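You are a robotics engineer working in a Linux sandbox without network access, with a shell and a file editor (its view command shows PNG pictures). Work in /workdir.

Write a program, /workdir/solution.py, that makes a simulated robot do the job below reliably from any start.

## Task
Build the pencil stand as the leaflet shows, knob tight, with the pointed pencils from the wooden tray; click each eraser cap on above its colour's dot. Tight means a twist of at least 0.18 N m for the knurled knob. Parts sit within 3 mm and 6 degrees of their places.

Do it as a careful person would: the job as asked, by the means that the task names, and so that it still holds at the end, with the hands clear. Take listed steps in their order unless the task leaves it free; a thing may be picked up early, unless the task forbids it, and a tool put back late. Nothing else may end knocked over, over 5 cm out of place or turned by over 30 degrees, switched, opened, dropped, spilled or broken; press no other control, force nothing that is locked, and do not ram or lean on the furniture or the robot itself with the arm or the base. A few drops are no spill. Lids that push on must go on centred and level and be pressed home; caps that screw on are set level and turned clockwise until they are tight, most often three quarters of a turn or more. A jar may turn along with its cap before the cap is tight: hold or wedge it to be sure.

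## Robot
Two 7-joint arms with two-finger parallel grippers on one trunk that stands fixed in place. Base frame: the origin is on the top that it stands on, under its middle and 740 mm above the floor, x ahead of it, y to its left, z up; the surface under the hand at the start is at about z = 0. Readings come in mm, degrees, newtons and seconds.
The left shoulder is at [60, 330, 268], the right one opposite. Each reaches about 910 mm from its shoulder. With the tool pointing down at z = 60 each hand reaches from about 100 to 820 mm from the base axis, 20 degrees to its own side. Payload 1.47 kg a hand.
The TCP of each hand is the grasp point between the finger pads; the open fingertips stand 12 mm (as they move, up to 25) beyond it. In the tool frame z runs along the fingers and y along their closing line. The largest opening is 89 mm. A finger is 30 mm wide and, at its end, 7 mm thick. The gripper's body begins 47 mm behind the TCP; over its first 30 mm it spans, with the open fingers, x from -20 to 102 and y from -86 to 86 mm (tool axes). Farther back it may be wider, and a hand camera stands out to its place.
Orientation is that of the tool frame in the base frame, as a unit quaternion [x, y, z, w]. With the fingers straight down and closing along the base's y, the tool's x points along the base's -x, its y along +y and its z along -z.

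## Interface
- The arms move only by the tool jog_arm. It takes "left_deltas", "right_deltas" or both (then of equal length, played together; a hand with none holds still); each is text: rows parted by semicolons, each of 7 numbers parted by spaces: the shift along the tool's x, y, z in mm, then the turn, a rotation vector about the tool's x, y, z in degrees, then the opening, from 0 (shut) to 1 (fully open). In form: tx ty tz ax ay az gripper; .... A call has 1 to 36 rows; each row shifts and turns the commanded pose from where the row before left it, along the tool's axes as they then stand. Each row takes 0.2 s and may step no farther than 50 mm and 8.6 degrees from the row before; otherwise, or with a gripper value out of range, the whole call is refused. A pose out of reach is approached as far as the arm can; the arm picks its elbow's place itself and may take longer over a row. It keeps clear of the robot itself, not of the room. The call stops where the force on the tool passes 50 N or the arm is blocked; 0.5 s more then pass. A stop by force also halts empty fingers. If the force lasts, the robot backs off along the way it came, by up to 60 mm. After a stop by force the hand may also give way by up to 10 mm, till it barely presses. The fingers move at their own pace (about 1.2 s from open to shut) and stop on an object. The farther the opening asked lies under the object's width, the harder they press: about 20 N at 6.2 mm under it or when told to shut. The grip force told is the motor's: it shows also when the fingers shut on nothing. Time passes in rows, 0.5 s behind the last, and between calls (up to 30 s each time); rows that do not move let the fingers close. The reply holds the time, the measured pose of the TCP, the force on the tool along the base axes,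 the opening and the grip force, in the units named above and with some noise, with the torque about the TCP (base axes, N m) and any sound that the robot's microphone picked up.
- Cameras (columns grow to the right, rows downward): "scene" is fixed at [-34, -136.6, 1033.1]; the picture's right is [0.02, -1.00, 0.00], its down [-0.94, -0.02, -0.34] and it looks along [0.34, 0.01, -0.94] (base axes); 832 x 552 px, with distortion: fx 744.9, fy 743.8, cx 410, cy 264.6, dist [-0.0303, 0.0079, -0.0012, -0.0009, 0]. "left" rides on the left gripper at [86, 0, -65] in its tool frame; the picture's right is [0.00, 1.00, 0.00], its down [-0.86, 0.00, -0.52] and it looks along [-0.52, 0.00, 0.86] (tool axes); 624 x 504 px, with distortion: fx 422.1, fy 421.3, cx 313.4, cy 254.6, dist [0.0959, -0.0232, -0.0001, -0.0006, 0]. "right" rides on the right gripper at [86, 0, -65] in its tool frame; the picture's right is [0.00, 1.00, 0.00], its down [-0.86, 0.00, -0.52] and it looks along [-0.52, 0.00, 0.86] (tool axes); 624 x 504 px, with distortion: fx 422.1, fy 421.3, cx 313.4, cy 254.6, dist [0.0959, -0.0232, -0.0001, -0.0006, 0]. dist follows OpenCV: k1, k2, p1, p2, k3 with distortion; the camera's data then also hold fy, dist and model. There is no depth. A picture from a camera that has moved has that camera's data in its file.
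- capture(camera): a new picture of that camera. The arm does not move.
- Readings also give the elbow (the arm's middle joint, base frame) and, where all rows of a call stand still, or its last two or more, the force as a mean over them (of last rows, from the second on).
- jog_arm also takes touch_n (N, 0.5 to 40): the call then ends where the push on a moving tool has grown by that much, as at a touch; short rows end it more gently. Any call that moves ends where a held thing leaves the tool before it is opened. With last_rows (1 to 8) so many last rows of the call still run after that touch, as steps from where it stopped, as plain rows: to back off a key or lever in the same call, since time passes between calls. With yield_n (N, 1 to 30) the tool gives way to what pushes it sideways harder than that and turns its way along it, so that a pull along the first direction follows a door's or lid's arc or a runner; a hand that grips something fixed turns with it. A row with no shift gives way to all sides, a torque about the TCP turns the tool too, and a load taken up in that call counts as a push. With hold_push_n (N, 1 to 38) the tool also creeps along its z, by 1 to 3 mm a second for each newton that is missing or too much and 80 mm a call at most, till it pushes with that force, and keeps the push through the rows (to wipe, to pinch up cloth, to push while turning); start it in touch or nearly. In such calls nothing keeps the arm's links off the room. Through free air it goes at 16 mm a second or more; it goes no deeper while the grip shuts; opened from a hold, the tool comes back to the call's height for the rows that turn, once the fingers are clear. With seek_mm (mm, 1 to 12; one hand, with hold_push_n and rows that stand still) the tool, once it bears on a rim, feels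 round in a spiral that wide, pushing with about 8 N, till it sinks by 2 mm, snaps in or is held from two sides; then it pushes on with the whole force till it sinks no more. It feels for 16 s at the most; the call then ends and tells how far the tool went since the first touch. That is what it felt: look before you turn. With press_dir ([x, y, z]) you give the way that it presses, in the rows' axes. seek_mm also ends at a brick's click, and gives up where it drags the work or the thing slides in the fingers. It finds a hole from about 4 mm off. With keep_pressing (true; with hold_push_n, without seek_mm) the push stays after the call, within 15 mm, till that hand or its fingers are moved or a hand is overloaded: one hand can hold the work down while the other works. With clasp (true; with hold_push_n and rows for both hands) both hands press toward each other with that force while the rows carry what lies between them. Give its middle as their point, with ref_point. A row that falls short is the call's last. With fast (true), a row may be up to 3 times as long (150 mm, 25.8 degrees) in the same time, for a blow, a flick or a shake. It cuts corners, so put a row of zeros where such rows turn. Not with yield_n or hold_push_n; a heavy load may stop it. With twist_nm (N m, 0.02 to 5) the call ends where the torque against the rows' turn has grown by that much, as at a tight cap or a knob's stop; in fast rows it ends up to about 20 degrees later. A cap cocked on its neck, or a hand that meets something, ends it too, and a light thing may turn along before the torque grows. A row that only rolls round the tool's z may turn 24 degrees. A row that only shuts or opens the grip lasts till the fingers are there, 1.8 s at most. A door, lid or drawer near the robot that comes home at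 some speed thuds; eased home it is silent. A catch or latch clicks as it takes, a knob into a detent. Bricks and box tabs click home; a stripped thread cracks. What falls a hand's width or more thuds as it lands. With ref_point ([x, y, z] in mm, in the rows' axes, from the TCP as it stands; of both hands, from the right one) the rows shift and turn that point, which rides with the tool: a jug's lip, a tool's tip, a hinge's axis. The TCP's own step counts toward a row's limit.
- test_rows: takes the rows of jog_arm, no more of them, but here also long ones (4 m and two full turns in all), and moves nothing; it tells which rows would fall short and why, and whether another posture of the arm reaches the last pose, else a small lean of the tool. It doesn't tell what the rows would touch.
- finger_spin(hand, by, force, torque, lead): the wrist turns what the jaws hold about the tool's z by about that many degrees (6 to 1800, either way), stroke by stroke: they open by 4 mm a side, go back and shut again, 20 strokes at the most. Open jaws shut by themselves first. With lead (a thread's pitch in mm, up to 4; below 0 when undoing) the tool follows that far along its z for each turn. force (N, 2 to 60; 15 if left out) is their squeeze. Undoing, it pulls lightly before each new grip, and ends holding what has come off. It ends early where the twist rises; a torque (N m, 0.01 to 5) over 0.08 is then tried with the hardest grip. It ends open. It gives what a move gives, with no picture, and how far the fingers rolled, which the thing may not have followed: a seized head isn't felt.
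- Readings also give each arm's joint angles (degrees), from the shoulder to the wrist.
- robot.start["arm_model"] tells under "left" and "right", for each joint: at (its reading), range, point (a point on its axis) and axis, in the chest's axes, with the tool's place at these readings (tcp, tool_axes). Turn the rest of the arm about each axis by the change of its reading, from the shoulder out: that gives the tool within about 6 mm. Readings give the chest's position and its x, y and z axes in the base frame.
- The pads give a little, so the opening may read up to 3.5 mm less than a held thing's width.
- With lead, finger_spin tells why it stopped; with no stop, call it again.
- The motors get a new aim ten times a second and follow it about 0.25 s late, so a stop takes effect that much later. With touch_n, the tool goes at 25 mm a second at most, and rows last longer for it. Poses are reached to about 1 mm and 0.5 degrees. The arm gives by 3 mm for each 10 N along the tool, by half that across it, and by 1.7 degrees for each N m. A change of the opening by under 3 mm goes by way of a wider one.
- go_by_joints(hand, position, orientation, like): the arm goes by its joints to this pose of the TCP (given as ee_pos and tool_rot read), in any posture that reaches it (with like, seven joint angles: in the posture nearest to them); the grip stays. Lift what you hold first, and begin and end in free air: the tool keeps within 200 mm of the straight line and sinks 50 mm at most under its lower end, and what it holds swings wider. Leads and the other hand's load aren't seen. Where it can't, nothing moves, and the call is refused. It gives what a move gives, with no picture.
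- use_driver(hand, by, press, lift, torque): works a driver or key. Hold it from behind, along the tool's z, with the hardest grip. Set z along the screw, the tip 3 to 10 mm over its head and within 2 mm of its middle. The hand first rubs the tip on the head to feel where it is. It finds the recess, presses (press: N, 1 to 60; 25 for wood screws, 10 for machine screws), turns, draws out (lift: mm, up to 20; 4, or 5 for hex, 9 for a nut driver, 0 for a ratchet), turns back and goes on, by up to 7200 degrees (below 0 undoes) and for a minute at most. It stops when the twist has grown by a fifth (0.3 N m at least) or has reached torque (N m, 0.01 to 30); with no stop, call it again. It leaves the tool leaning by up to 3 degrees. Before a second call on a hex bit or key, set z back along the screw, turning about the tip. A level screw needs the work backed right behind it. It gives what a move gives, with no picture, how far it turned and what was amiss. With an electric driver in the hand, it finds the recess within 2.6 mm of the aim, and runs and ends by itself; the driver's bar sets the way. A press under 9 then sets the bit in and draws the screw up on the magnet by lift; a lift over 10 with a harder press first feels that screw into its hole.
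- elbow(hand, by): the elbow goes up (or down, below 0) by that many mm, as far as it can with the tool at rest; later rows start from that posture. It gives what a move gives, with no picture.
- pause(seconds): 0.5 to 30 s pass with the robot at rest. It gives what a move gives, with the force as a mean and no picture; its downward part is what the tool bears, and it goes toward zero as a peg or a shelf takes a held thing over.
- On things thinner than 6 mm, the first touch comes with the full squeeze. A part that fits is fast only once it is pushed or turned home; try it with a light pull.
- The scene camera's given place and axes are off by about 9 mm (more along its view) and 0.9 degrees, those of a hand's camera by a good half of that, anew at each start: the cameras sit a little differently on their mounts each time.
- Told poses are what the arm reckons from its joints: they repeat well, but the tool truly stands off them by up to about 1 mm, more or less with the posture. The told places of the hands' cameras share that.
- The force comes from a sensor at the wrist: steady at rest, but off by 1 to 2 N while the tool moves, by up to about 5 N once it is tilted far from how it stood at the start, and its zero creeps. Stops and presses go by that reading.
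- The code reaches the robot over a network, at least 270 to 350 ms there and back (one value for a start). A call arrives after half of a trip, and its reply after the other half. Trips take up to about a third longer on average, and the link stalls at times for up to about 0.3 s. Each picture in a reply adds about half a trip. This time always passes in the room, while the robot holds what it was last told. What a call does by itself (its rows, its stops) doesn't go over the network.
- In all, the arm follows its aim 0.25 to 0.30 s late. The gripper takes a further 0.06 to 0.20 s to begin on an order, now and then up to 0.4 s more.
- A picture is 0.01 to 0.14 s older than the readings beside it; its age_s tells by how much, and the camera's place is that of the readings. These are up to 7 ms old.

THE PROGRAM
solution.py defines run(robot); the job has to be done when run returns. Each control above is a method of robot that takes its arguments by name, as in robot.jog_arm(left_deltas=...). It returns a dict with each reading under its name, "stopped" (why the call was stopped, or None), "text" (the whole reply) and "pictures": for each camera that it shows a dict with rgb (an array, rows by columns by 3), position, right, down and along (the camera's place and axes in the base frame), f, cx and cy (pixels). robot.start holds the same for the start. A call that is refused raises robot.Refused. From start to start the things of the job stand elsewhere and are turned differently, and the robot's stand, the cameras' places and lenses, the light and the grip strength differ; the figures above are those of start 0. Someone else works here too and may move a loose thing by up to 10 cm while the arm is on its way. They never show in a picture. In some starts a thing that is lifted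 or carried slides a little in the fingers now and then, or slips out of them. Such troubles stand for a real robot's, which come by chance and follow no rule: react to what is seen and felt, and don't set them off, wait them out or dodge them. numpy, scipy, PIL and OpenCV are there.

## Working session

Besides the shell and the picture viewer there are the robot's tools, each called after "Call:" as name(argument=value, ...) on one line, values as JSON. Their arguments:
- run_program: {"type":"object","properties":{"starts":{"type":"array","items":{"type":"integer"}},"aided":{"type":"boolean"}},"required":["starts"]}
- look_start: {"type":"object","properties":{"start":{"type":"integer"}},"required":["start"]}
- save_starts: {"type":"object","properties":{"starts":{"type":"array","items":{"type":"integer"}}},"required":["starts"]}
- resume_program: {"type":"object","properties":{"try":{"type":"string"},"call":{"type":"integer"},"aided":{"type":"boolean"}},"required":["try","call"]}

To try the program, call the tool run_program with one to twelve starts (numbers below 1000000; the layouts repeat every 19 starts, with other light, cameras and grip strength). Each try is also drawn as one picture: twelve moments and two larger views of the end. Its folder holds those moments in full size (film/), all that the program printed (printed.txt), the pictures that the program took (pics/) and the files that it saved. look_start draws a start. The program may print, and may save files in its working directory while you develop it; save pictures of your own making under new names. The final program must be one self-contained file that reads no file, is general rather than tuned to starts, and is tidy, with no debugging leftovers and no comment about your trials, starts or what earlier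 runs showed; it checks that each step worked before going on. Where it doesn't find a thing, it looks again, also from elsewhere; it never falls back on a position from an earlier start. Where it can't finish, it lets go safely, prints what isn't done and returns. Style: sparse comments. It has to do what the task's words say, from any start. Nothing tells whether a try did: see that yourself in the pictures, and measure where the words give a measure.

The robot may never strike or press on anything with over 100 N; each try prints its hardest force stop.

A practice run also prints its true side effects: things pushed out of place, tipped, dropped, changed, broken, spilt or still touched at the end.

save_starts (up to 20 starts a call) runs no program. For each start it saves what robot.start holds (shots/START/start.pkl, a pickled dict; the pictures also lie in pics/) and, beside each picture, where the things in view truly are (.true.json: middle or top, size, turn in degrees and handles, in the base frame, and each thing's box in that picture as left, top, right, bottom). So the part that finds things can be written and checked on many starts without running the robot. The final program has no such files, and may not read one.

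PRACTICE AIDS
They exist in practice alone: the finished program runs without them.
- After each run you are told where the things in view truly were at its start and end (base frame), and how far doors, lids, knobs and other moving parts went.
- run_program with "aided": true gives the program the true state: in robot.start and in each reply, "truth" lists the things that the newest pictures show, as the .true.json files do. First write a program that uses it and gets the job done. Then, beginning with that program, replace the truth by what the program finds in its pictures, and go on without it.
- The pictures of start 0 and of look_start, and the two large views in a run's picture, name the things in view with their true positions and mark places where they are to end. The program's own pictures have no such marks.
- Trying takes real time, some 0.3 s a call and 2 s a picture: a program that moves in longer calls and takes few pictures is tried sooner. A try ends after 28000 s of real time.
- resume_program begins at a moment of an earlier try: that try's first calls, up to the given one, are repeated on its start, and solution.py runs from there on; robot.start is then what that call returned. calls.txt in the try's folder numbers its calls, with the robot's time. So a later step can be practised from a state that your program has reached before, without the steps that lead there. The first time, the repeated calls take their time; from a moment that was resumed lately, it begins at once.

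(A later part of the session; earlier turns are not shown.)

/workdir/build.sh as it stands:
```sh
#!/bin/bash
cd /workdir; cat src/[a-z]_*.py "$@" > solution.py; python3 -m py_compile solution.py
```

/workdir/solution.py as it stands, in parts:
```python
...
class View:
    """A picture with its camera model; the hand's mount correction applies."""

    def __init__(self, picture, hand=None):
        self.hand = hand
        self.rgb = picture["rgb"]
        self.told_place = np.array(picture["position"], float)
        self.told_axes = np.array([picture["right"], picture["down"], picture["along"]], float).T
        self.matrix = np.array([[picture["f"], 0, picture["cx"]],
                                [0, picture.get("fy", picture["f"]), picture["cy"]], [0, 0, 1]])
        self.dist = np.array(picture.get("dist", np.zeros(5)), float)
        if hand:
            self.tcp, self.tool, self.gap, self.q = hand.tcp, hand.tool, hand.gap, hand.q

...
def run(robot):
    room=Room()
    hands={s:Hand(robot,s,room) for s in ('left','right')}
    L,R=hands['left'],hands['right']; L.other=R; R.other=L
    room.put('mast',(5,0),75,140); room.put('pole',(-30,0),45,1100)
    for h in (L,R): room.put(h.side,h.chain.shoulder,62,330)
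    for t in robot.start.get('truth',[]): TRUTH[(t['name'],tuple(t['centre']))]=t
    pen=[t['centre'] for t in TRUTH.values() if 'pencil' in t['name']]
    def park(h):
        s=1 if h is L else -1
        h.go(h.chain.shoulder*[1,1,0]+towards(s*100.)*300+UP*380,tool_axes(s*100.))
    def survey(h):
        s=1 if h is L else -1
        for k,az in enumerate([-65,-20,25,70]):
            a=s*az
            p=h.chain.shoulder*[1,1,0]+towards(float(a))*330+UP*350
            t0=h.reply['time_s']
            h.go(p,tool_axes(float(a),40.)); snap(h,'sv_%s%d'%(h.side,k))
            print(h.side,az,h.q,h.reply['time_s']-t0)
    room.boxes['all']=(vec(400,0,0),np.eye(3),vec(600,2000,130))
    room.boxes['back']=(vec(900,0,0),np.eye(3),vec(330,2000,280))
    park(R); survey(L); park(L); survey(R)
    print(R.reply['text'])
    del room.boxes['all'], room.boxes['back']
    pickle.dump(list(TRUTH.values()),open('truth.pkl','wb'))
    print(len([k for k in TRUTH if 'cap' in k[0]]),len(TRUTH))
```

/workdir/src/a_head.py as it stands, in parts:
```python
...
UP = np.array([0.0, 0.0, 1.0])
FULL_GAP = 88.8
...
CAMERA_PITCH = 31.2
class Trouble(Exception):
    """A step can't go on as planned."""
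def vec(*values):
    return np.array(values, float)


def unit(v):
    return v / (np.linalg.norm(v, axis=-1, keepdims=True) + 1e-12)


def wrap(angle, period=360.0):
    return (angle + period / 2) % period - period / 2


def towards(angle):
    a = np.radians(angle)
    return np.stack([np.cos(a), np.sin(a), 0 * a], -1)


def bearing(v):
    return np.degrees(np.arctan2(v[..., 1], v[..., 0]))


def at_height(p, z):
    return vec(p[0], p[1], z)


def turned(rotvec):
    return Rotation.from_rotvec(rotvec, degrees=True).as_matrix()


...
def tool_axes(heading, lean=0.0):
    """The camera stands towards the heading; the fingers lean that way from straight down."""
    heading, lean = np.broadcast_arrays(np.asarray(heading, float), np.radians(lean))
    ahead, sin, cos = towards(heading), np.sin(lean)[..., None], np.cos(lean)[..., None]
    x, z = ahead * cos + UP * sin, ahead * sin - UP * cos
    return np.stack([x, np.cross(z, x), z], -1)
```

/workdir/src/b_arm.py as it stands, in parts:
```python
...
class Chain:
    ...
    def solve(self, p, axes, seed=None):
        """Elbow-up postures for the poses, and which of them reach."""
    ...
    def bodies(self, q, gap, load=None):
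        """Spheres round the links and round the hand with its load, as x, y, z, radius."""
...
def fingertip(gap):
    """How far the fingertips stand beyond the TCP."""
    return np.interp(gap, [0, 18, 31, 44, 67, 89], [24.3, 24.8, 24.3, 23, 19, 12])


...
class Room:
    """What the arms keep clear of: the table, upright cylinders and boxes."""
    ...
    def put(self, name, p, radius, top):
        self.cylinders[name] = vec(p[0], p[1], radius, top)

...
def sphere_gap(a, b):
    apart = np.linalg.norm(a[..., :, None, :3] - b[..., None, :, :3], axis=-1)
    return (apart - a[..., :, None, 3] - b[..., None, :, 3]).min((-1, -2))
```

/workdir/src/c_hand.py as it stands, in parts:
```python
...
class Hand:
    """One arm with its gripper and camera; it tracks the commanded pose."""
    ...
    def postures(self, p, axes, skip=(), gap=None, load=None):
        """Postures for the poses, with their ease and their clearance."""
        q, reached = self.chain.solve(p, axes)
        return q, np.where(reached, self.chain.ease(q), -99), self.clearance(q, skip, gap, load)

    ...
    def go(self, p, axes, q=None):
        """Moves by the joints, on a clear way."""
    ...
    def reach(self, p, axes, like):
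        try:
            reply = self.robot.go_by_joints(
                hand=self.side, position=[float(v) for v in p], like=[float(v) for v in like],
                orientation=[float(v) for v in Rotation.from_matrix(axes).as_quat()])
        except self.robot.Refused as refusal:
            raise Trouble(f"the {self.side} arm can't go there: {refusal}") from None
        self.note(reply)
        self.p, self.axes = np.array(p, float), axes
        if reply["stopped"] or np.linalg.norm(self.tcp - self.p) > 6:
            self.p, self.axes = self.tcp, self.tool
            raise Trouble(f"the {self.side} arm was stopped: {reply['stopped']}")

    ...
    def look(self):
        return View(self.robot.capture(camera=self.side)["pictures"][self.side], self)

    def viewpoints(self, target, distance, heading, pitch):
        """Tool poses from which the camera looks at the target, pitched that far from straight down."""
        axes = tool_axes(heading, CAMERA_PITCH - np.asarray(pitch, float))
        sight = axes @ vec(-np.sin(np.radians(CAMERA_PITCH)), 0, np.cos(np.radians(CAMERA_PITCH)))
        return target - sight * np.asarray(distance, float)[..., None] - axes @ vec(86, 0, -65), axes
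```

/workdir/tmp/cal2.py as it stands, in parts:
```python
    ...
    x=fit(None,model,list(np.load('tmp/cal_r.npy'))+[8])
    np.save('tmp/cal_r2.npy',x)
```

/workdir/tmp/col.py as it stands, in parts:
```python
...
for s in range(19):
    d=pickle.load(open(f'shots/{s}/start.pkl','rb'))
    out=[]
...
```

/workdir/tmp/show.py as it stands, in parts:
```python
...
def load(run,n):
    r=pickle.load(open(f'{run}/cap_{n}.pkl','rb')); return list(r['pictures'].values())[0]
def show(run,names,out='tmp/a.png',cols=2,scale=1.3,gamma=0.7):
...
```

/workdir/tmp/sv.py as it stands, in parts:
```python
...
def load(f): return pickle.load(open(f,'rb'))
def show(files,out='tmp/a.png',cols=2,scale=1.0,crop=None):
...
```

View /workdir/tmp/a.png

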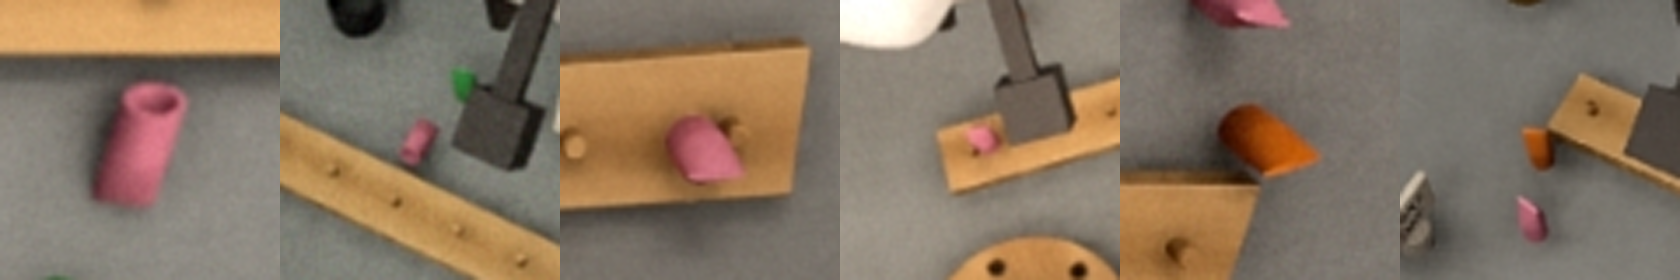

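```bash
cd /workdir; cat > src/d_view.py <<'E'


# ---------------------------------------------------------------- seeing

# Hue from and to, least saturation, least brightness relative to the table.
TONES = {"red": (-9, 12, 0.62, 0.3), "orange": (14, 36, 0.74, 0.35), "green": (100, 165, 0.42, 0.22),
         "blue": (196, 240, 0.36, 0.25), "purple": (255, 305, 0.3, 0.2), "pink": (318, 357, 0.24, 0.55),
         "brass": (20, 56, 0.55, 0.08), "yellow": (36, 54, 0.7, 0.45),
         "beech": (24, 44, 0.33, 0.8), "walnut": (2, 31, 0.24, 0.2)}
COLOURS = ("red", "orange", "green", "blue", "purple", "pink")


class View:
    """A picture with its camera model; the hand's mount correction applies."""

    def __init__(self, picture, hand):
        self.hand, self.rgb = hand, picture["rgb"]
        self.tcp, self.tool, self.gap = hand.tcp, hand.tool, hand.gap
        self.told_place = np.array(picture["position"], float)
        self.told_axes = np.array([picture["right"], picture["down"], picture["along"]], float).T
        self.matrix = np.array([[picture["f"], 0, picture["cx"]],
                                [0, picture.get("fy", picture["f"]), picture["cy"]], [0, 0, 1]])
        self.dist = np.array(picture.get("dist", np.zeros(5)), float)
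        self.size = np.array(self.rgb.shape[1::-1])
        self.layers = {}

    def camera(self):
        mount = self.hand.mount
        return self.told_place + self.told_axes @ mount[:3], self.told_axes @ turned(mount[3:])

    def project(self, points):
        place, axes = self.camera()
        local = (points - place) @ axes
        x, y = np.moveaxis(np.clip(local[..., :2] / np.maximum(local[..., 2:], 1), -1.5, 1.5), -1, 0)
        k1, k2, p1, p2, k3 = self.dist
        r = x * x + y * y
        scale = 1 + r * (k1 + r * (k2 + r * k3))
        flat = [x * scale + 2 * p1 * x * y + p2 * (r + 2 * x * x), y * scale + p1 * (r + 2 * y * y) + 2 * p2 * x * y]
        return np.stack(flat, -1) * self.matrix.diagonal()[:2] + self.matrix[:2, 2]

    def on_level(self, pixels, z):
        place, axes = self.camera()
        flat = cv2.undistortPoints(np.array(pixels, float).reshape(-1, 1, 2), self.matrix, self.dist)[:, 0]
        rays = np.c_[flat, np.ones(len(flat))] @ axes.T
        return place + rays * ((z - place[2]) / np.minimum(rays[:, 2:], -1e-3))

    def scale(self, point):
        """Pixels for each mm at the point."""
        place, axes = self.camera()
        return self.matrix[0, 0] / max((point - place) @ axes[:, 2], 1)

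    def shows(self, points, border=4):
        """Which points are in the picture and not behind a finger."""
        pixels = self.project(points)
        shown = ((pixels > border) & (pixels < self.size - 1 - border)).all(-1)
        eye, ends = (self.camera()[0] - self.tcp) @ self.tool, (points - self.tcp) @ self.tool
        end, half = fingertip(self.gap), self.gap / 2
        for side in (-1, 1):
            shown &= ~crosses_box(eye, ends, vec(0, side * (half + 3.5), end - 20), vec(16.5, 5, 21.5))
            shown &= ~crosses_box(eye, ends, vec(0, side * (half + 9), end - 45), vec(17, 8, 35))
        return shown

    def smooth(self):
        if "smooth" not in self.layers:
            self.layers["smooth"] = cv2.GaussianBlur(self.rgb.astype(np.float32), (0, 0), 0.9)
        return self.layers["smooth"]

    def hsv(self):
        """Hue, saturation and brightness, with the table as neutral grey of brightness 1."""
        if "hsv" not in self.layers:
            pixels = cv2.blur(self.smooth(), (5, 5))[::3, ::3].reshape(-1, 3)
            pixels = pixels[(pixels.min(1) > 45) & (pixels.max(1) < 215)]
            casts = np.log(pixels[:, [0, 2]] / pixels[:, 1:2])
            counts, edges, _ = np.histogram2d(*casts.T, bins=44, range=[[-0.22, 0.22]] * 2)
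            peak = edges[list(np.unravel_index(cv2.GaussianBlur(counts, (0, 0), 1.2).argmax(), counts.shape))]
            grey = pixels[np.linalg.norm(casts - peak - 0.005, axis=1) < 0.035]
            table = np.median(grey, 0) if len(grey) > 300 else vec(110, 106, 100)
            hsv = cv2.cvtColor((self.smooth() / table).astype(np.float32), cv2.COLOR_RGB2HSV)
            self.layers["hsv"] = hsv.astype(np.float16)
        return np.moveaxis(self.layers["hsv"].astype(np.float32), -1, 0)

    def mask(self, tone):
        if tone not in self.layers:
            hue, saturation, value = self.hsv()
            first, last, vivid, bright = TONES[tone]
            mask = ((hue - first) % 360 < last - first) & (saturation > vivid) & (value > bright)
            self.layers[tone] = mask
        return self.layers[tone]

    def blobs(self, mask, z, least, most):
        """Where the patches of the mask lie at height z whose area in square mm is in the range."""
        _, _, stats, centres = cv2.connectedComponentsWithStats(mask.astype(np.uint8))
        large = np.flatnonzero(stats[1:, 4] >= 12) + 1
        if not len(large):
            return []
        return [p for p, area in zip(self.on_level(centres[large], z), stats[large, 4])
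                if least < area / self.scale(p) ** 2 < most]

    def edges(self, pixels, normals, reach):
        """How far along each normal the best edge lies, and how strong it is."""
        steps = np.arange(-reach - 1, reach + 1.01, 0.25)
        grid = (pixels[:, None] + normals[:, None] * steps[:, None]).astype(np.float32)
        profile = cv2.remap(self.smooth(), grid[..., 0], grid[..., 1], cv2.INTER_LINEAR, borderMode=cv2.BORDER_REPLICATE)
        slope = np.linalg.norm(profile[:, 8:] - profile[:, :-8], axis=2)
        steps = steps[4:-4]
        peaks = np.zeros(slope.shape, bool)
        peaks[:, 1:-1] = (slope[:, 1:-1] >= slope[:, :-2]) & (slope[:, 1:-1] > slope[:, 2:])
        best = (np.minimum(slope, 45) * peaks * np.exp(-0.5 * (steps / reach) ** 2)).argmax(1)
        strength = (slope * peaks)[np.arange(len(best)), best]
        weights = np.maximum(slope - 0.75 * strength[:, None], 0) * (np.abs(steps - steps[best, None]) < 1.3)
        return (weights @ steps) / (weights.sum(1) + 1e-9), strength


def crosses_box(eye, ends, middle, half):
    way = ends - eye
    way = np.where(np.abs(way) < 1e-9, 1e-9, way)
    a, b = (middle - half - eye) / way, (middle + half - eye) / way
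    enter, leave = np.minimum(a, b).max(-1), np.maximum(a, b).min(-1)
    return (enter < leave) & (enter < 1) & (leave > 0)


class Pose:
    def __init__(self, p, axes=np.eye(3)):
        self.p, self.axes = np.array(p, float), axes

    @classmethod
    def upright(cls, p, yaw=0.0):
        return cls(p, turned(UP * yaw))

    @property
    def yaw(self):
        return bearing(self.axes[:, 0])

    @property
    def tilt(self):
        return np.degrees(np.arccos(np.clip(self.axes[2, 2], -1, 1)))

    def __call__(self, points):
        return self.p + points @ self.axes.T

    def __mul__(self, inner):
        return Pose(self(inner.p), self.axes @ inner.axes)

    def inverse(self):
        return Pose(-self.p @ self.axes, self.axes.T)

    def nudged(self, delta):
        return Pose(self.p + delta[:3], turned(delta[3:]) @ self.axes)


def ring(radius, z, centre=(0, 0), count=32, first=0.0):
    return vec(centre[0], centre[1], z) + radius * towards(first + np.arange(count) * 360 / count)


def lathe(*profile):
    return np.vstack([ring(radius, z) for radius, z in profile])


def block(x, y, bottom, top):
    return np.array([(i * x, j * y, z) for z in (bottom, top) for i, j in ((1, 1), (-1, 1), (-1, -1), (1, -1))], float)


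def inside(polygon, pixels, margin=0.0):
    edges = np.roll(polygon, -1, 0) - polygon
    normals = unit(np.c_[edges[:, 1], -edges[:, 0]])
    return (((pixels[:, None] - polygon) * normals).sum(2) < margin).all(1)


class Shape:
    """Convex solids, seen by their outline, and closed lines on faces that look upward."""

    def __init__(self, solids=(), lines=()):
        pieces = [*solids, *lines]
        self.vertices = np.vstack(pieces)
        groups = np.split(np.arange(len(self.vertices)), np.cumsum([len(piece) for piece in pieces])[:-1])
        self.solids, self.lines = groups[:len(solids)], groups[len(solids):]

    def hulls(self, pixels):
        return [group[cv2.convexHull(pixels[group].astype(np.float32), returnPoints=False)[:, 0]] for group in self.solids]

    def marks(self, view, pose):
        """Points on the visible edges, as two vertices and a share, with their normals in the picture."""
        pixels = view.project(pose(self.vertices))
        hulls = self.hulls(pixels)
        eye = pose.inverse()(view.camera()[0])
        lines = [line for line in self.lines if eye[2] > self.vertices[line[0], 2] + 10]
        found = []
        for loop in hulls + lines:
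            after = np.roll(loop, -1)
            edges = pixels[after] - pixels[loop]
            ends = np.cumsum(np.linalg.norm(edges, axis=1))
            spots = (np.arange(0, 1, 1 / np.clip(ends[-1] // 3, 12, 110)) + 0.003) % 1 * ends[-1]
            k = np.searchsorted(ends, spots)
            share = 1 - (ends[k] - spots) / (np.linalg.norm(edges[k], axis=1) + 1e-9)
            mark = np.c_[loop[k], after[k], share, unit(np.c_[edges[k, 1], -edges[k, 0]])]
            if any(loop is hull for hull in hulls):
                spots = pixels[loop[k]] + edges[k] * share[:, None]
                covered = [inside(pixels[hull], spots, 0.3) for hull in hulls if hull is not loop]
                mark = mark[~np.any(covered, 0)] if covered else mark
            found.append(mark)
        marks = np.vstack(found) if found else np.zeros((0, 5))
        return marks[view.shows(pose(self.points(marks)))]

    def points(self, marks):
        first, second = self.vertices[marks[:, 0].astype(int)], self.vertices[marks[:, 1].astype(int)]
        return first + (second - first) * marks[:, 2:3]


def fit(views, shape, pose, spread, reaches=(6, 4, 2.5, 2), mount=False, keep=None):
    """Moves the pose till the shape's edges lie on those of the pictures.

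    The spread tells how far each of the six degrees of freedom may be off, 0 for a fixed one. With mount, the
    camera's seat is fitted too. Gives the pose and the least share of edges that any picture confirms.
    """
    free = np.flatnonzero(spread)
    spread = np.r_[np.array(spread, float)[free], (6, 6, 8, 1, 1, 1) if mount else ()]
    x = np.r_[np.zeros(len(free)), views[0].hand.mount if mount else ()]

    def placed(x):
        if mount:
            views[0].hand.mount = x[len(free):].copy()
        return pose.nudged(np.bincount(free, x[:len(free)], 6))

    def misses(x):
        now = placed(x)
        return [((view.project(now(points)) - pixels) * normals).sum(1) for view, points, pixels, normals, _ in seen]

    def residuals(x):
        miss = np.concatenate(misses(x))
        return np.r_[np.sign(miss) * np.sqrt(np.log1p((miss / (0.22 * reach)) ** 2)), x / spread]

    for reach in reaches:
        now, seen = placed(x), []
        for view in views:
            marks = shape.marks(view, now)
            if keep:
                marks = marks[keep(view, now(shape.points(marks)))]
            if len(marks) >= 8:
                points, normals = shape.points(marks), marks[:, 3:]
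                pixels = view.project(now(points))
                offsets, strength = view.edges(pixels, normals, reach)
                good = strength > 7
                seen.append((view, points[good], (pixels + normals * offsets[:, None])[good], normals[good], len(marks)))
        if not seen:
            return pose, 0.0
        x = least_squares(residuals, x, diff_step=None, max_nfev=25, xtol=1e-4, ftol=1e-5).x
    return placed(x), min((np.abs(miss) < 1.0).sum() / entry[-1] for miss, entry in zip(misses(x), seen))
E
cat > src/e_parts.py <<'E'


# ---------------------------------------------------------------- the kit

BASE_TOP, DOT_CIRCLE, HOLE_CIRCLE = 12.3, 65.7, 45.0
SIXTHS = np.arange(6) * 60.0
DOTS = Shape(lines=[ring(7.65, BASE_TOP, DOT_CIRCLE * towards(a)) for a in SIXTHS])


def find_base(view):
    """The base's pose, its x axis through the blue dot, and each colour's bearing from that."""
    dots = [(p, colour) for colour in COLOURS for p in view.blobs(view.mask(colour), BASE_TOP, 90, 330)]
    best = None
    for a, _ in dots:
        for b, _ in dots:
            if abs(np.linalg.norm(b - a) - DOT_CIRCLE) > 6:
                continue
            middle = a + turned(UP * 60) @ (b - a)
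            yaw = bearing(a - middle)
            places = middle + DOT_CIRCLE * towards(yaw + SIXTHS)
            hits = {colour: k for p, colour in dots for k in range(6) if np.linalg.norm(places[k] - p) < 8}
            if len(set(hits.values())) == len(hits) >= 5 and (best is None or len(hits) > len(best[2])):
                best = middle, yaw, hits
    if best is None:
        return None
    middle, yaw, hits = best
    for colour in set(COLOURS) - set(hits):
        hits[colour] = (set(range(6)) - set(hits.values())).pop()
    pose = Pose.upright(at_height(middle, 0), yaw + 60 * hits["blue"])
    pose, support = fit([view], DOTS, pose, (10, 10, 10, 0, 0, 5))
    return (pose, {colour: 60.0 * (k - hits["blue"]) % 360 for colour, k in hits.items()}) if support > 0.45 else None
E
cat > dev/common.py <<'E'
import sys, pickle, glob, json, os, time
exec(''.join(open(f).read() for f in sorted(glob.glob('/workdir/src/[a-z]_*.py'))))
np.set_printoptions(precision=2,suppress=True,linewidth=200)
class FakeHand:
    def __init__(s,side): s.side=side; s.mount=np.zeros(6); s.load=None
def loadview(f,hands):
    d=pickle.load(open(f,'rb'))
    h=hands.setdefault(d['side'],FakeHand(d['side']))
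    h.tcp,h.tool,h.gap=d['tcp'],d['tool'],d['gap']
    if 'mount' in d and not getattr(h,'fixed',0): h.mount=d['mount']
    v=View(d['pic'],h); v.d=d; v.name=f
    return v
def draw(view,items,centre=None,half=70,sc=3,gamma=0.75,label=''):
    im=(255*(view.rgb[:,:,::-1]/255.)**gamma).astype(np.uint8)
    if centre is None: o=np.zeros(2); im=cv2.resize(im,None,fx=sc,fy=sc,interpolation=cv2.INTER_CUBIC)
    else:
        o=np.round(view.project(centre))-half
        im=cv2.getRectSubPix(im,(2*half+1,2*half+1),tuple(map(float,o+half))); im=cv2.resize(im,None,fx=sc,fy=sc,interpolation=cv2.INTER_CUBIC)
    for sh,pose in items:
        m=sh.marks(view,pose)
        for u in view.project(pose(sh.points(m))):
            cv2.circle(im,tuple(int(v) for v in np.round(((u-o+.5)*sc-.5)*16)),16 if sc>1.5 else 8,(255,255,0),-1,cv2.LINE_AA,4)
    cv2.putText(im,label,(3,12),0,0.4,(0,255,255),1)
    return im
def sheet(ims,out,cols):
    h=max(i.shape[0] for i in ims); w=max(i.shape[1] for i in ims)
    ims=[np.pad(i,((0,h-i.shape[0]),(0,w-i.shape[1]),(0,0))) for i in ims]
    while len(ims)%cols: ims.append(ims[0]*0)
    cv2.imwrite(out,np.vstack([np.hstack(ims[k:k+cols]) for k in range(0,len(ims),cols)]))
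E
cat > tmp/t1.py <<'E'
exec(open('dev/common.py').read())
H={}
for f in sorted(glob.glob('runs/005_start3/v_sv*')):
    v=loadview(f,H); t=time.time(); b=find_base(v)
    print(f,b and (b[0].p,b[0].yaw,b[1]),time.time()-t)
E
python3 tmp/t1.py
```

```text
runs/005_start3/v_sv_left0.pkl (array([271.18, 158.85,   0.62]), np.float64(89.69543852743497), {'red': 180.0, 'orange': 240.0, 'blue': 0.0, 'purple': 60.0, 'pink': 120.0, 'green': 300.0}) 0.06946516036987305
runs/005_start3/v_sv_left1.pkl None 0.04715991020202637
runs/005_start3/v_sv_left2.pkl None 0.04263949394226074
runs/005_start3/v_sv_left3.pkl None 0.05171060562133789
runs/005_start3/v_sv_right0.pkl (array([276.37, 155.07,   1.71]), np.float64(90.08682716329267), {'red': 180.0, 'orange': 240.0, 'green': 300.0, 'blue': 0.0, 'purple': 60.0, 'pink': 120.0}) 0.058440208435058594
runs/005_start3/v_sv_right1.pkl None 0.045911550521850586
runs/005_start3/v_sv_right2.pkl None 0.04315829277038574
runs/005_start3/v_sv_right3.pkl None 0.045070648193359375
```

```bash
cd /workdir; cat > tmp/t2.py <<'E'
exec(open('dev/common.py').read())
class FH(FakeHand): tcp=np.zeros(3); tool=np.eye(3); gap=88.8
def oldview(run,n,mount):
    r=pickle.load(open(f'{run}/cap_{n}.pkl','rb')); h=FH('right'); h.mount=mount
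    return View(list(r['pictures'].values())[0],h)
m=np.load('tmp/cal_r2.npy')[:6]
V=[oldview('runs/002_start0',n,m) for n in ['leaf','leaf0','leaf1','leaf2','leaf3']]
def shape(x): 
    t=np.radians(x[4]); top=vec(np.cos(t),0,np.sin(t))*x[5]
    return np.array([[0,x[3]/2,1],[0,-x[3]/2,1],top+[0,-x[3]/2,1],top+[0,x[3]/2,1]])
def up(u,v): return vec(623-u/1.4,503-v/1.4)
obs=[(3,0,up(226,1330-706)),(4,1,up(1605-874,1217-706)),(2,2,up(1564-874,62)),(1,3,up(163,108))]
def res(x):
    P=Pose.upright((x[0],x[1],0),x[2])(shape(x))
    return np.concatenate([V[i].project(P[k])-u for i,k,u in obs])
r=least_squares(res,[540,-100,0,420,55,300]); print(r.x,r.fun)
from scipy.signal import fftconvolve
ims=[]
for s in range(19):
    st=pickle.load(open(f'shots/{s}/start.pkl','rb'))
    out=[]
    for c in ['left','right','scene']:
        h=FH(c); v=View(st['pictures'][c],h); h.tcp=vec(0,0,5000); v.tcp=h.tcp
        if c=='scene':
            b=find_base(v); 
            if b: out.append((b[0].p[:2],round(b[0].yaw)))
    g=np.stack(np.meshgrid(np.arange(780,380,-2.),np.arange(800,-800,-2.),0,indexing='ij'),-1)[:,:,0]
    im=np.zeros(g.shape,np.uint8)
    for c in ['right','left']:
        v=View(st['pictures'][c],FH(c)); u=v.project(g).astype(np.float32)
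        w=cv2.remap(v.rgb[:,:,::-1].copy(),u[...,0],u[...,1],1); k=(w.max(2)>im.max(2))&(abs(g[...,1]-v.told_place[1])<400); im[k]=w[k]
    for x in (500,600): im[(780-x)//2,::4]=(0,0,255)
    if out: im[:,int((800-out[0][0][1])/2)]=(0,255,0)
    cv2.putText(im,'%d %s'%(s,out and (out[0][0].round(),out[0][1])),(3,12),0,0.45,(0,255,255),1); ims.append(im[20:170] if 0 else im)
sheet(ims,'tmp/a.png',2)
E
python3 tmp/t2.py
```

```text
[ 544.24 -130.8     6.66  422.8    57.17  308.38] [ 0.57 -0.47  0.48  0.49 -0.42  0.08 -0.62  0.02]
```

View /workdir/tmp/a.png

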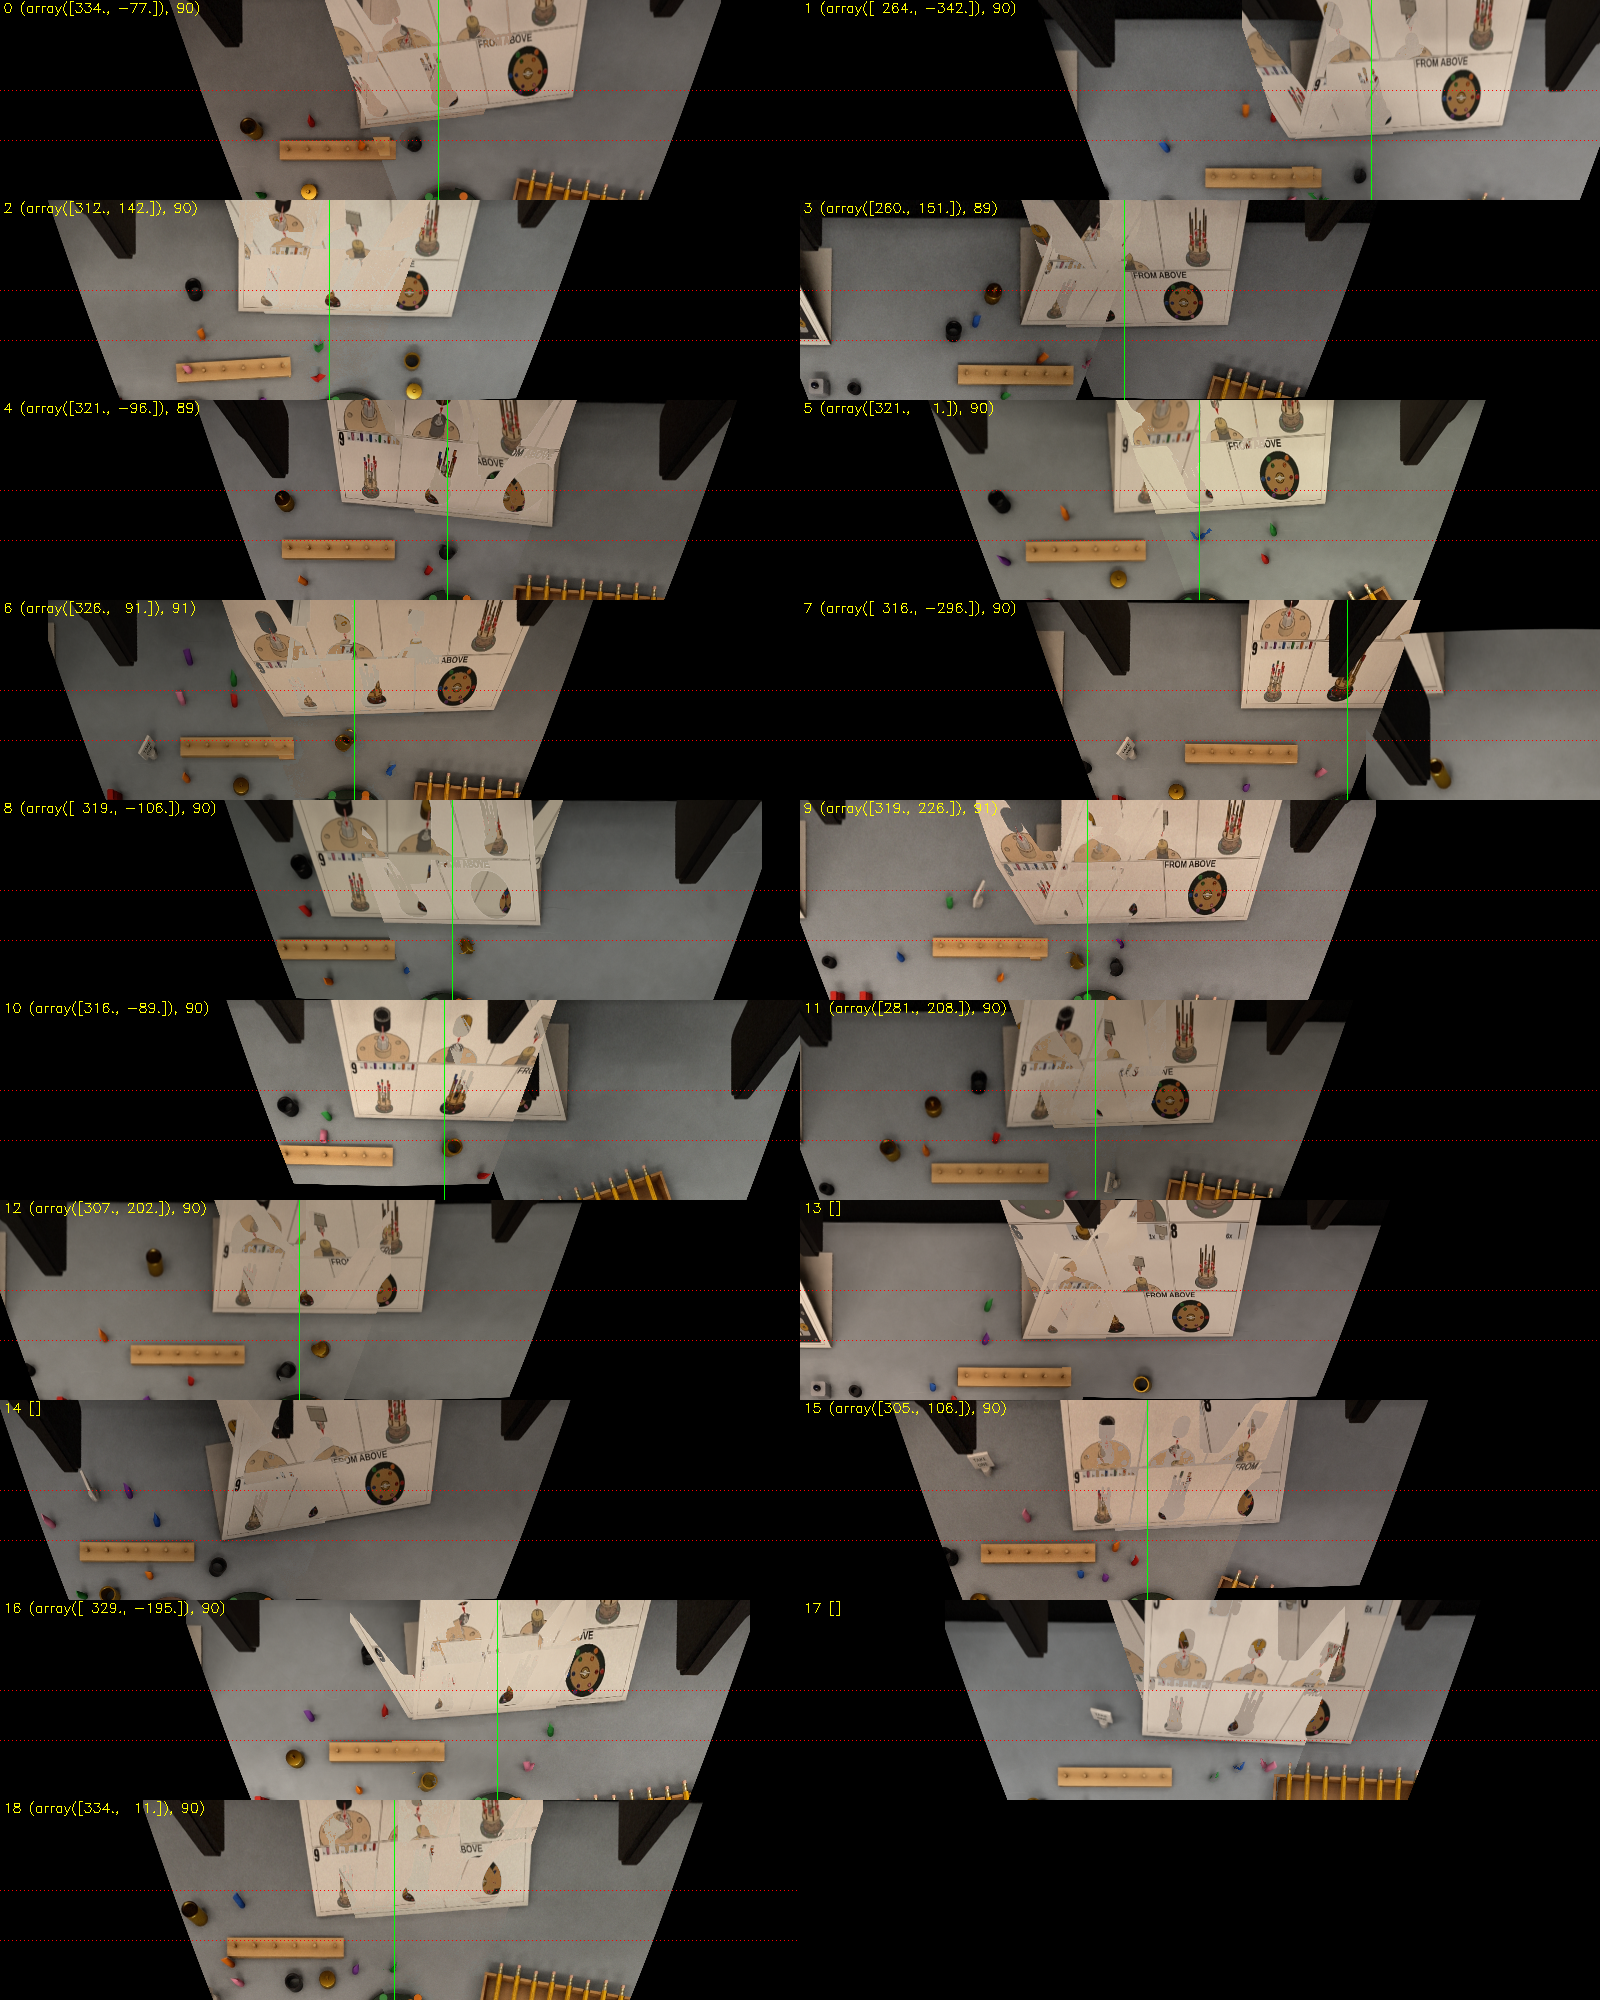

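```bash
cd /workdir; cat >> src/e_parts.py <<'E'


LEAFLET_WIDTH, LEAFLET_HEIGHT, LEAFLET_SLOPE = 423.0, 308.0, 57.0


def find_leaflet(views, base):
    """The pose of the lower edge of the leaflet, which stands behind the base."""
    rise = vec(np.cos(np.radians(LEAFLET_SLOPE)), 0, np.sin(np.radians(LEAFLET_SLOPE)))
    across, half = vec(0, 1, 0), LEAFLET_WIDTH / 2
    rim = [(y * across, rise) for y in np.linspace(10 - half, half - 10, 20)]
    rim += [(s * half * across + t * rise, -s * across) for s in (-1, 1) for t in np.linspace(15, 280, 10)]
    local = np.array([[p + 7 * inward, p - 7 * inward] for p, inward in rim])
    grid = np.array(np.meshgrid(np.arange(130, 330, 7.0), np.arange(-170, 110, 9.0), 0)).reshape(3, -1).T + base.p
    best = (0.0, None)
    for yaw in np.arange(-18, 19, 2.0):
        points = grid[:, None, None] + local @ turned(UP * yaw).T
        score = np.zeros(len(grid))
        for view in views:
            if np.linalg.norm(view.tcp[:2] - grid.mean(0)[:2]) < 450:
                pixels = np.round(view.project(points)).astype(int)
                shown = ((pixels >= 0) & (pixels < view.size)).all((-1, -2))
                pixels = np.clip(pixels, 0, view.size - 1)
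                light = np.log(view.smooth()[pixels[..., 1], pixels[..., 0], 0] + 10)
                score += (np.clip(light[..., 0] - light[..., 1], -0.3, 0.3) * shown * (light[..., 0] > 4.4)).sum(1)
        if score.max() > best[0]:
            best = score.max(), Pose.upright(at_height(grid[score.argmax()], 0), yaw)
    return best[1] if best[0] > 5 else None
E
cat > src/g_cell.py <<'E'


# ---------------------------------------------------------------- the work cell

class Cell:
    """Both hands, the room and what the cameras have shown of it."""

    def __init__(self, robot):
        self.robot, self.room = robot, Room()
        self.left, self.right = Hand(robot, "left", self.room), Hand(robot, "right", self.room)
        self.left.other, self.right.other = self.right, self.left
        self.hands = [self.left, self.right]
        self.room.put("mast", (5, 0), 75, 140)
        self.room.put("pole", (-30, 0), 45, 1100)
        for hand in self.hands:
            self.room.put(hand.side, hand.chain.shoulder, 62, 330)
        self.room.boxes["scene camera"] = np.array(robot.start["pictures"]["scene"]["position"]), np.eye(3), vec(20, 20, 20)
        self.room.boxes["unseen"] = vec(400, 0, 0), np.eye(3), vec(600, 2000, 125)
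        self.room.boxes["leaflet"] = vec(900, 0, 0), np.eye(3), vec(330, 2000, 270)
        self.spots = np.array(np.meshgrid(np.arange(0, 701, 35.0), np.arange(-805, 850, 35.0), 13.0)).reshape(3, -1).T
        self.seen = np.zeros(len(self.spots))
        self.views, self.visited = [], set()
        self.base = self.bearings = None
        self.parked = set()

    def use(self, hand):
        """Gets the other hand out of the way."""
        self.parked.discard(hand)
        self.park(hand.other)
        return hand

    def park(self, hand):
        if hand not in self.parked:
            outward = np.sign(hand.chain.shoulder[1]) * np.array([100.0, 115, 85, 130])
            places = at_height(hand.chain.shoulder, 400) + 400 * towards(outward)
            q, _, clear = hand.postures(places, tool_axes(outward))
            k = np.argmax(np.minimum(clear, 40))
            hand.go(places[k], tool_axes(outward[k]), q[k])
            self.parked.add(hand)

    def covered(self, hand, p, axes, spots):
        """Which spots each of the tool poses would show."""
        eyes = p + axes @ vec(86, 0, -65)
        local = (spots - eyes[:, None]) @ (axes @ turned(vec(0, -CAMERA_PITCH, 0)))
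        down, across = -local[..., 0] / local[..., 2], np.abs(local[..., 1] / local[..., 2])
        shown = (local[..., 2] > 0) & (np.abs(down) < 0.52) & (across < np.where(down < 0.17, 0.65, 0.3))
        shown &= np.linalg.norm(local, axis=2) < 600
        for k, eye in enumerate(eyes):
            for name in ("left", "right", "mast", "tray", "stand"):
                if name in self.room.cylinders:
                    x, y, radius, top = self.room.cylinders[name]
                    shown[k] &= ~crosses_box(eye, spots, vec(x, y, 0), vec(radius + 10, radius + 10, top + 40))
            middle, frame, half = self.room.boxes["leaflet"]
            if self.base:
                shown[k] &= ~crosses_box((eye - middle) @ frame, (spots - middle) @ frame, np.zeros(3), half)
        return shown

    def survey(self, wanted, times=1, most=8, until=None):
        """Takes pictures from above till the wanted spots have been seen so many times."""
        fresh, current = [], None
        azimuth, radius, turn, lean = np.array(np.meshgrid(
            np.arange(-90, 120, 18.0), (300.0, 400, 480), (0.0, -90, 90, -150, 150), (10.0, 31, 48))).reshape(4, -1)
        options = {}
        for hand in self.hands:
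            outward = azimuth * np.sign(hand.chain.shoulder[1])
            p, axes = at_height(hand.chain.shoulder, 345) + radius[:, None] * towards(outward), tool_axes(outward + turn, lean)
            q, reached = hand.chain.solve(p, axes)
            links, tool = hand.chain.bodies(q, FULL_GAP)
            fine = reached & (hand.chain.ease(q) > 5) & (self.room.distance(np.concatenate([links[:, 4:], tool], 1)) > 35)
            fine &= sphere_gap(tool, links[:, :5]) > 20
            options[hand] = p, axes, q, self.covered(hand, p, axes, self.spots) & fine[:, None]
        for _ in range(most):
            need = wanted * (self.seen < times)
            gains = {hand: (shown @ need.astype(float)) * (1 - np.abs(q - hand.q).max(1) / 900) * (1 if hand is current else 0.6)
                     for hand, (_, _, q, shown) in options.items()}
            for hand, k in self.visited:
                gains[hand][k] = 0
            current = max(self.hands, key=lambda hand: gains[hand].max())
            k = gains[current].argmax()
            if gains[current][k] < 1:
                break
            p, axes, q, shown = (value[k] for value in options[current])
            self.visited.add((current, k))
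            self.use(current).go(p, axes, q)
            fresh.append(current.look())
            self.seen += shown
            if until and until(fresh[-1]):
                break
        self.views += fresh
        return fresh

    def find_stand(self):
        def shows_base(view):
            self.base, self.bearings = find_base(view) or (None, None)
            return self.base

        middle = (np.abs(self.spots[:, 0] - 300) < 160) & (np.abs(self.spots[:, 1]) < 450)
        for times, wanted in ((1, middle), (2, middle), (3, np.ones(len(middle), bool))):
            if not self.base:
                self.survey(wanted, times, until=shows_base)
        if not self.base:
            raise Trouble("the base wasn't found")

    def kit_spots(self, beyond=0):
        aside = self.spots[:, 1] - self.base.p[1]
        behind = (self.spots[:, 0] > self.base.p[0] + 260) & (np.abs(aside + 45) < 190)
        tray = (aside < -170) & (np.abs(self.spots[:, 0] - 300) > 190 + beyond)
        return (aside > -480 - beyond) & (aside < 510 + beyond) & ~behind & ~tray

    def find_room(self):
        """Puts the leaflet, the stand and the neighbouring benches into the room."""
        leaflet = find_leaflet(self.views, self.base)
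        margin = 4 if leaflet else 50
        leaflet = leaflet or Pose(self.base.p + vec(230, -40, 0))
        slope = leaflet * Pose((0, 0, 0), turned(vec(0, -LEAFLET_SLOPE, 0)))
        self.room.boxes["leaflet"] = (slope(vec(LEAFLET_HEIGHT / 2, 0, -90)), slope.axes,
                                      vec(LEAFLET_HEIGHT / 2, LEAFLET_WIDTH / 2, 90) + margin)
        for side, near in ((1, 560), (-1, 680)):
            y = self.base.p[1] + side * (near + 400)
            self.room.boxes[f"bench {side}"] = vec(450, y, 0), np.eye(3), vec(300, 400, 130)
            self.room.boxes[f"easel {side}"] = vec(760, y + side * 60, 0), np.eye(3), vec(220, 400, 270)
        self.room.put("base", self.base.p, 77, BASE_TOP)
        self.room.put("post", self.base.p, 13, 120)
        self.room.boxes["unseen"] = vec(400, 0, 0), np.eye(3), vec(600, 2000, 42)

    def viewpoint(self, hand, target, distance, pitch, heading=None, unlike=()):
        """A reachable, clear pose from which the hand's camera sees the target, near to the wishes."""
        headings, pitches, distances = np.array(np.meshgrid(
            np.arange(0, 360, 15.0), pitch + vec(0, -14, 14), distance * vec(1, 1.3))).reshape(3, -1)
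        p, axes = hand.viewpoints(target, distances, headings, pitches)
        q, ease, clear = hand.postures(p, axes, load=hand.load)
        cost = np.abs(q - hand.q).max(1) / 6 if heading is None else np.abs(wrap(headings - heading)) / 2
        cost += np.abs(pitches - pitch) + 100 * (distances / distance - 1) - np.minimum(ease, 15) - np.minimum(clear, 25)
        for view in unlike:
            cost += np.maximum(70 - np.abs(wrap(headings - bearing(view.tool[:, 1]) - 90)), 0)
        cost[(ease < 0) | (clear < 8) | ~self.covered(hand, p, axes, target[None])[:, 0]] = np.inf
        k = cost.argmin()
        return (p[k], axes[k], q[k]) if np.isfinite(cost[k]) else None

    def calibrate(self, hand):
        """Finds how the hand's camera sits on its mount, from the base's dots seen from all round."""
        outward, views = bearing(self.base.p - hand.chain.shoulder), []
        self.use(hand)
        for turn, pitch, distance in ((-140, 31, 215), (-70, 8, 260), (0, 45, 230), (70, 31, 300), (140, 31, 215)):
            pose = self.viewpoint(hand, self.base.p + 15 * UP, distance, pitch, outward + turn)
            if pose:
                hand.go(*pose)
                views.append(hand.look())
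        if len(views) < 3:
            return None
        base = self.base
        for spread, reaches in (((10, 10, 0, 0, 0, 3), (22, 14, 8)), ((10, 10, 0.5, 0, 0, 3), (5, 3, 2, 2))):
            base, support = fit(views, DOTS, Pose(at_height(base.p, 0), base.axes), spread, reaches, mount=True)
        hand.calibrated = support > 0.4
        print(hand.side, hand.mount.round(2), base.p.round(2), round(base.yaw, 2), support)
        return base if hand.calibrated else None
E
cat > dev/rec.py <<'E'

import pickle
TRUTH={}; COUNT=[0]; TAG=['']
def _look(h):
    r=h.robot.capture(camera=h.side)
    for t in r.get('truth',[]): TRUTH[(t['name'],tuple(t['centre']))]=t
    COUNT[0]+=1
    pickle.dump(dict(pic=r['pictures'][h.side],side=h.side,tcp=h.tcp,tool=h.tool,gap=h.gap,q=h.q,mount=h.mount,truth=r.get('truth')),open('v_%03d_%s.pkl'%(COUNT[0],TAG[0]),'wb'))
    return View(r['pictures'][h.side],h)
Hand.look=_look
np.set_printoptions(precision=2,suppress=True,linewidth=200)
E
cat > dev/collect.py <<'E'

def run(robot):
    for t in robot.start.get('truth',[]): TRUTH[(t['name'],tuple(t['centre']))]=t
    c=Cell(robot); TAG[0]='sv'
    c.find_stand(); print('base',c.base.p,len(c.views))
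    c.survey(c.kit_spots()); print(len(c.views),(c.kit_spots()&(c.seen==0)).sum())
    c.find_room(); print('leaflet',c.room.boxes['leaflet'][0])
    TAG[0]='cal'; bases={}
    for h in sorted(c.hands,key=lambda h:h in c.parked): bases[h.side]=c.calibrate(h)
    b=bases['right'] or bases['left']; c.base=b
    things=[(t['name'].replace(' ','-'),np.array(t['centre'],float)) for t in TRUTH.values() if 'pencil' not in t['name'] and 'cap' not in t['name']]
    for col in COLOURS:
        ps=[p for v in c.views for p in v.blobs(v.mask(col),13,70,420) if np.linalg.norm(p-b.p)>85 and p[1]-b.p[1]<480 and c.room.distance(np.array([[*p,0]]),['table','unseen'])>5]
        ps=[p for p in ps if p[1]-b.p[1]>-170 or p[0]>430]
        if col=='orange': ps=[p for p in ps if all(np.linalg.norm(p-q)>(65 if 'disc' in n else 25) for n,q in things)]
        if ps: things.append((col,max(ps,key=lambda p:sum(np.linalg.norm(p-q)<15 for q in ps))))
    pen=np.mean([t['centre'] for t in TRUTH.values() if 'pencil' in t['name']],0)
    plan=[]
    for n,p in things:
        hs=[h for h in c.hands if h.calibrated and 200<np.linalg.norm((p-h.chain.shoulder)[:2])<640] or [min(c.hands,key=lambda h:np.linalg.norm(p-h.chain.shoulder))]
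        plan.append((hs[0].side,n,p))
    for side,n,p in sorted(plan,key=lambda x:x[0])+[('right','tray',pen)]:
        h=c.use(getattr(c,side)); TAG[0]=n; vs=[]
        for d,pitch in ([(300,15),(300,31)] if n=='tray' else [(220,31),(190,31)] if 'disc' in n else [(200,31),(170,31)])+EXTRA*[(170,55),(170,5)]:
            pose=c.viewpoint(h,p,d,pitch,unlike=vs)
            if not pose: print('no view',n,p); continue
            try: h.go(*pose)
            except Trouble as e: print(n,e); continue
            vs.append(h.look())
    pickle.dump(dict(truth=list(TRUTH.values()),things=things,base=(b.p,b.yaw),mounts={h.side:h.mount for h in c.hands}),open('truth.pkl','wb'))
E
echo "EXTRA=1" > tmp/opt.py; ./build.sh dev/rec.py dev/collect.py tmp/opt.py
```

```text
(no output)
```

Call:
run_program(starts=[0], aided=true)

```text
start 0: the program ran to its end; ended at 306 s after 185 calls; force stops 0; side effects: none; picture: runs/006_start0/film.png
truly, at the start (base frame, mm): socket disc middle [285.0, 70.0, 14.0], turned -90.0 degrees; brass spacer middle [513.0, 287.0, 13.0], turned 114.0 degrees; guide disc middle [285.0, 210.0, 13.0], turned -90.0 degrees; top collar middle [482.0, -28.0, 10.0], turned -11.0 degrees; pointed pencil middle [325.0, -241.0, 35.0], turned 168.0 degrees; pointed pencil middle [320.0, -272.0, 35.0], turned -12.0 degrees; pointed pencil middle [306.0, -335.0, 35.0], turned 168.0 degrees; pointed pencil middle [298.0, -366.0, 35.0], turned 168.0 degrees; pointed pencil middle [286.0, -429.0, 34.0], turned -12.0 degrees; pointed pencil middle [275.0, -459.0, 35.0], turned 168.0 degrees; knurled knob middle [394.0, 180.0, 13.0], turned 48.0 degrees; small sign middle [119.0, 205.0, 20.0], turned -41.0 degrees; eraser cap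 middle [528.0, 176.0, 13.0], turned 4.0 degrees; eraser cap middle [479.0, 80.0, 23.0], turned 52.0 degrees; eraser cap middle [388.0, 272.0, 13.0], turned 38.0 degrees; eraser cap middle [365.0, 24.0, 13.0], turned 30.0 degrees
truly, at the end (base frame, mm): socket disc middle [285.0, 70.0, 14.0], turned -90.0 degrees; brass spacer middle [513.0, 287.0, 13.0], turned 114.0 degrees; guide disc middle [285.0, 210.0, 13.0], turned -90.0 degrees; top collar middle [482.0, -28.0, 10.0], turned -11.0 degrees; pointed pencil middle [325.0, -241.0, 35.0], turned 168.0 degrees; pointed pencil middle [320.0, -272.0, 35.0], turned -12.0 degrees; pointed pencil middle [306.0, -335.0, 35.0], turned 168.0 degrees; pointed pencil middle [298.0, -366.0, 35.0], turned 168.0 degrees; pointed pencil middle [286.0, -429.0, 34.0], turned -12.0 degrees; knurled knob middle [394.0, 180.0, 13.0], turned 48.0 degrees; small sign middle [119.0, 205.0, 20.0], turned -41.0 degrees; eraser cap middle [528.0, 176.0, 13.0], turned 4.0 degrees; eraser cap middle [479.0, 80.0, 23.0], turned 52.0 degrees; eraser cap middle [388.0, 272.0, 13.0], turned 38.0 degrees; eraser cap middle [365.0, 24.0, 13.0], turned 30.0 degrees; eraser cap middle [194.0, 101.0, 13.0], turned -139.0 degrees
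base [324.36 -96.04   3.74] 1
8 71
leaflet [ 703.85 -123.39   80.14]
left [ 0.31  1.17  2.86  0.56 -0.06  0.09] [320.88 -94.97   1.77] 89.98 0.9112903225806451
right [ 1.24 -4.57  7.1   0.67  0.12  0.9 ] [323.69 -95.53   1.15] 89.94 0.0875
```

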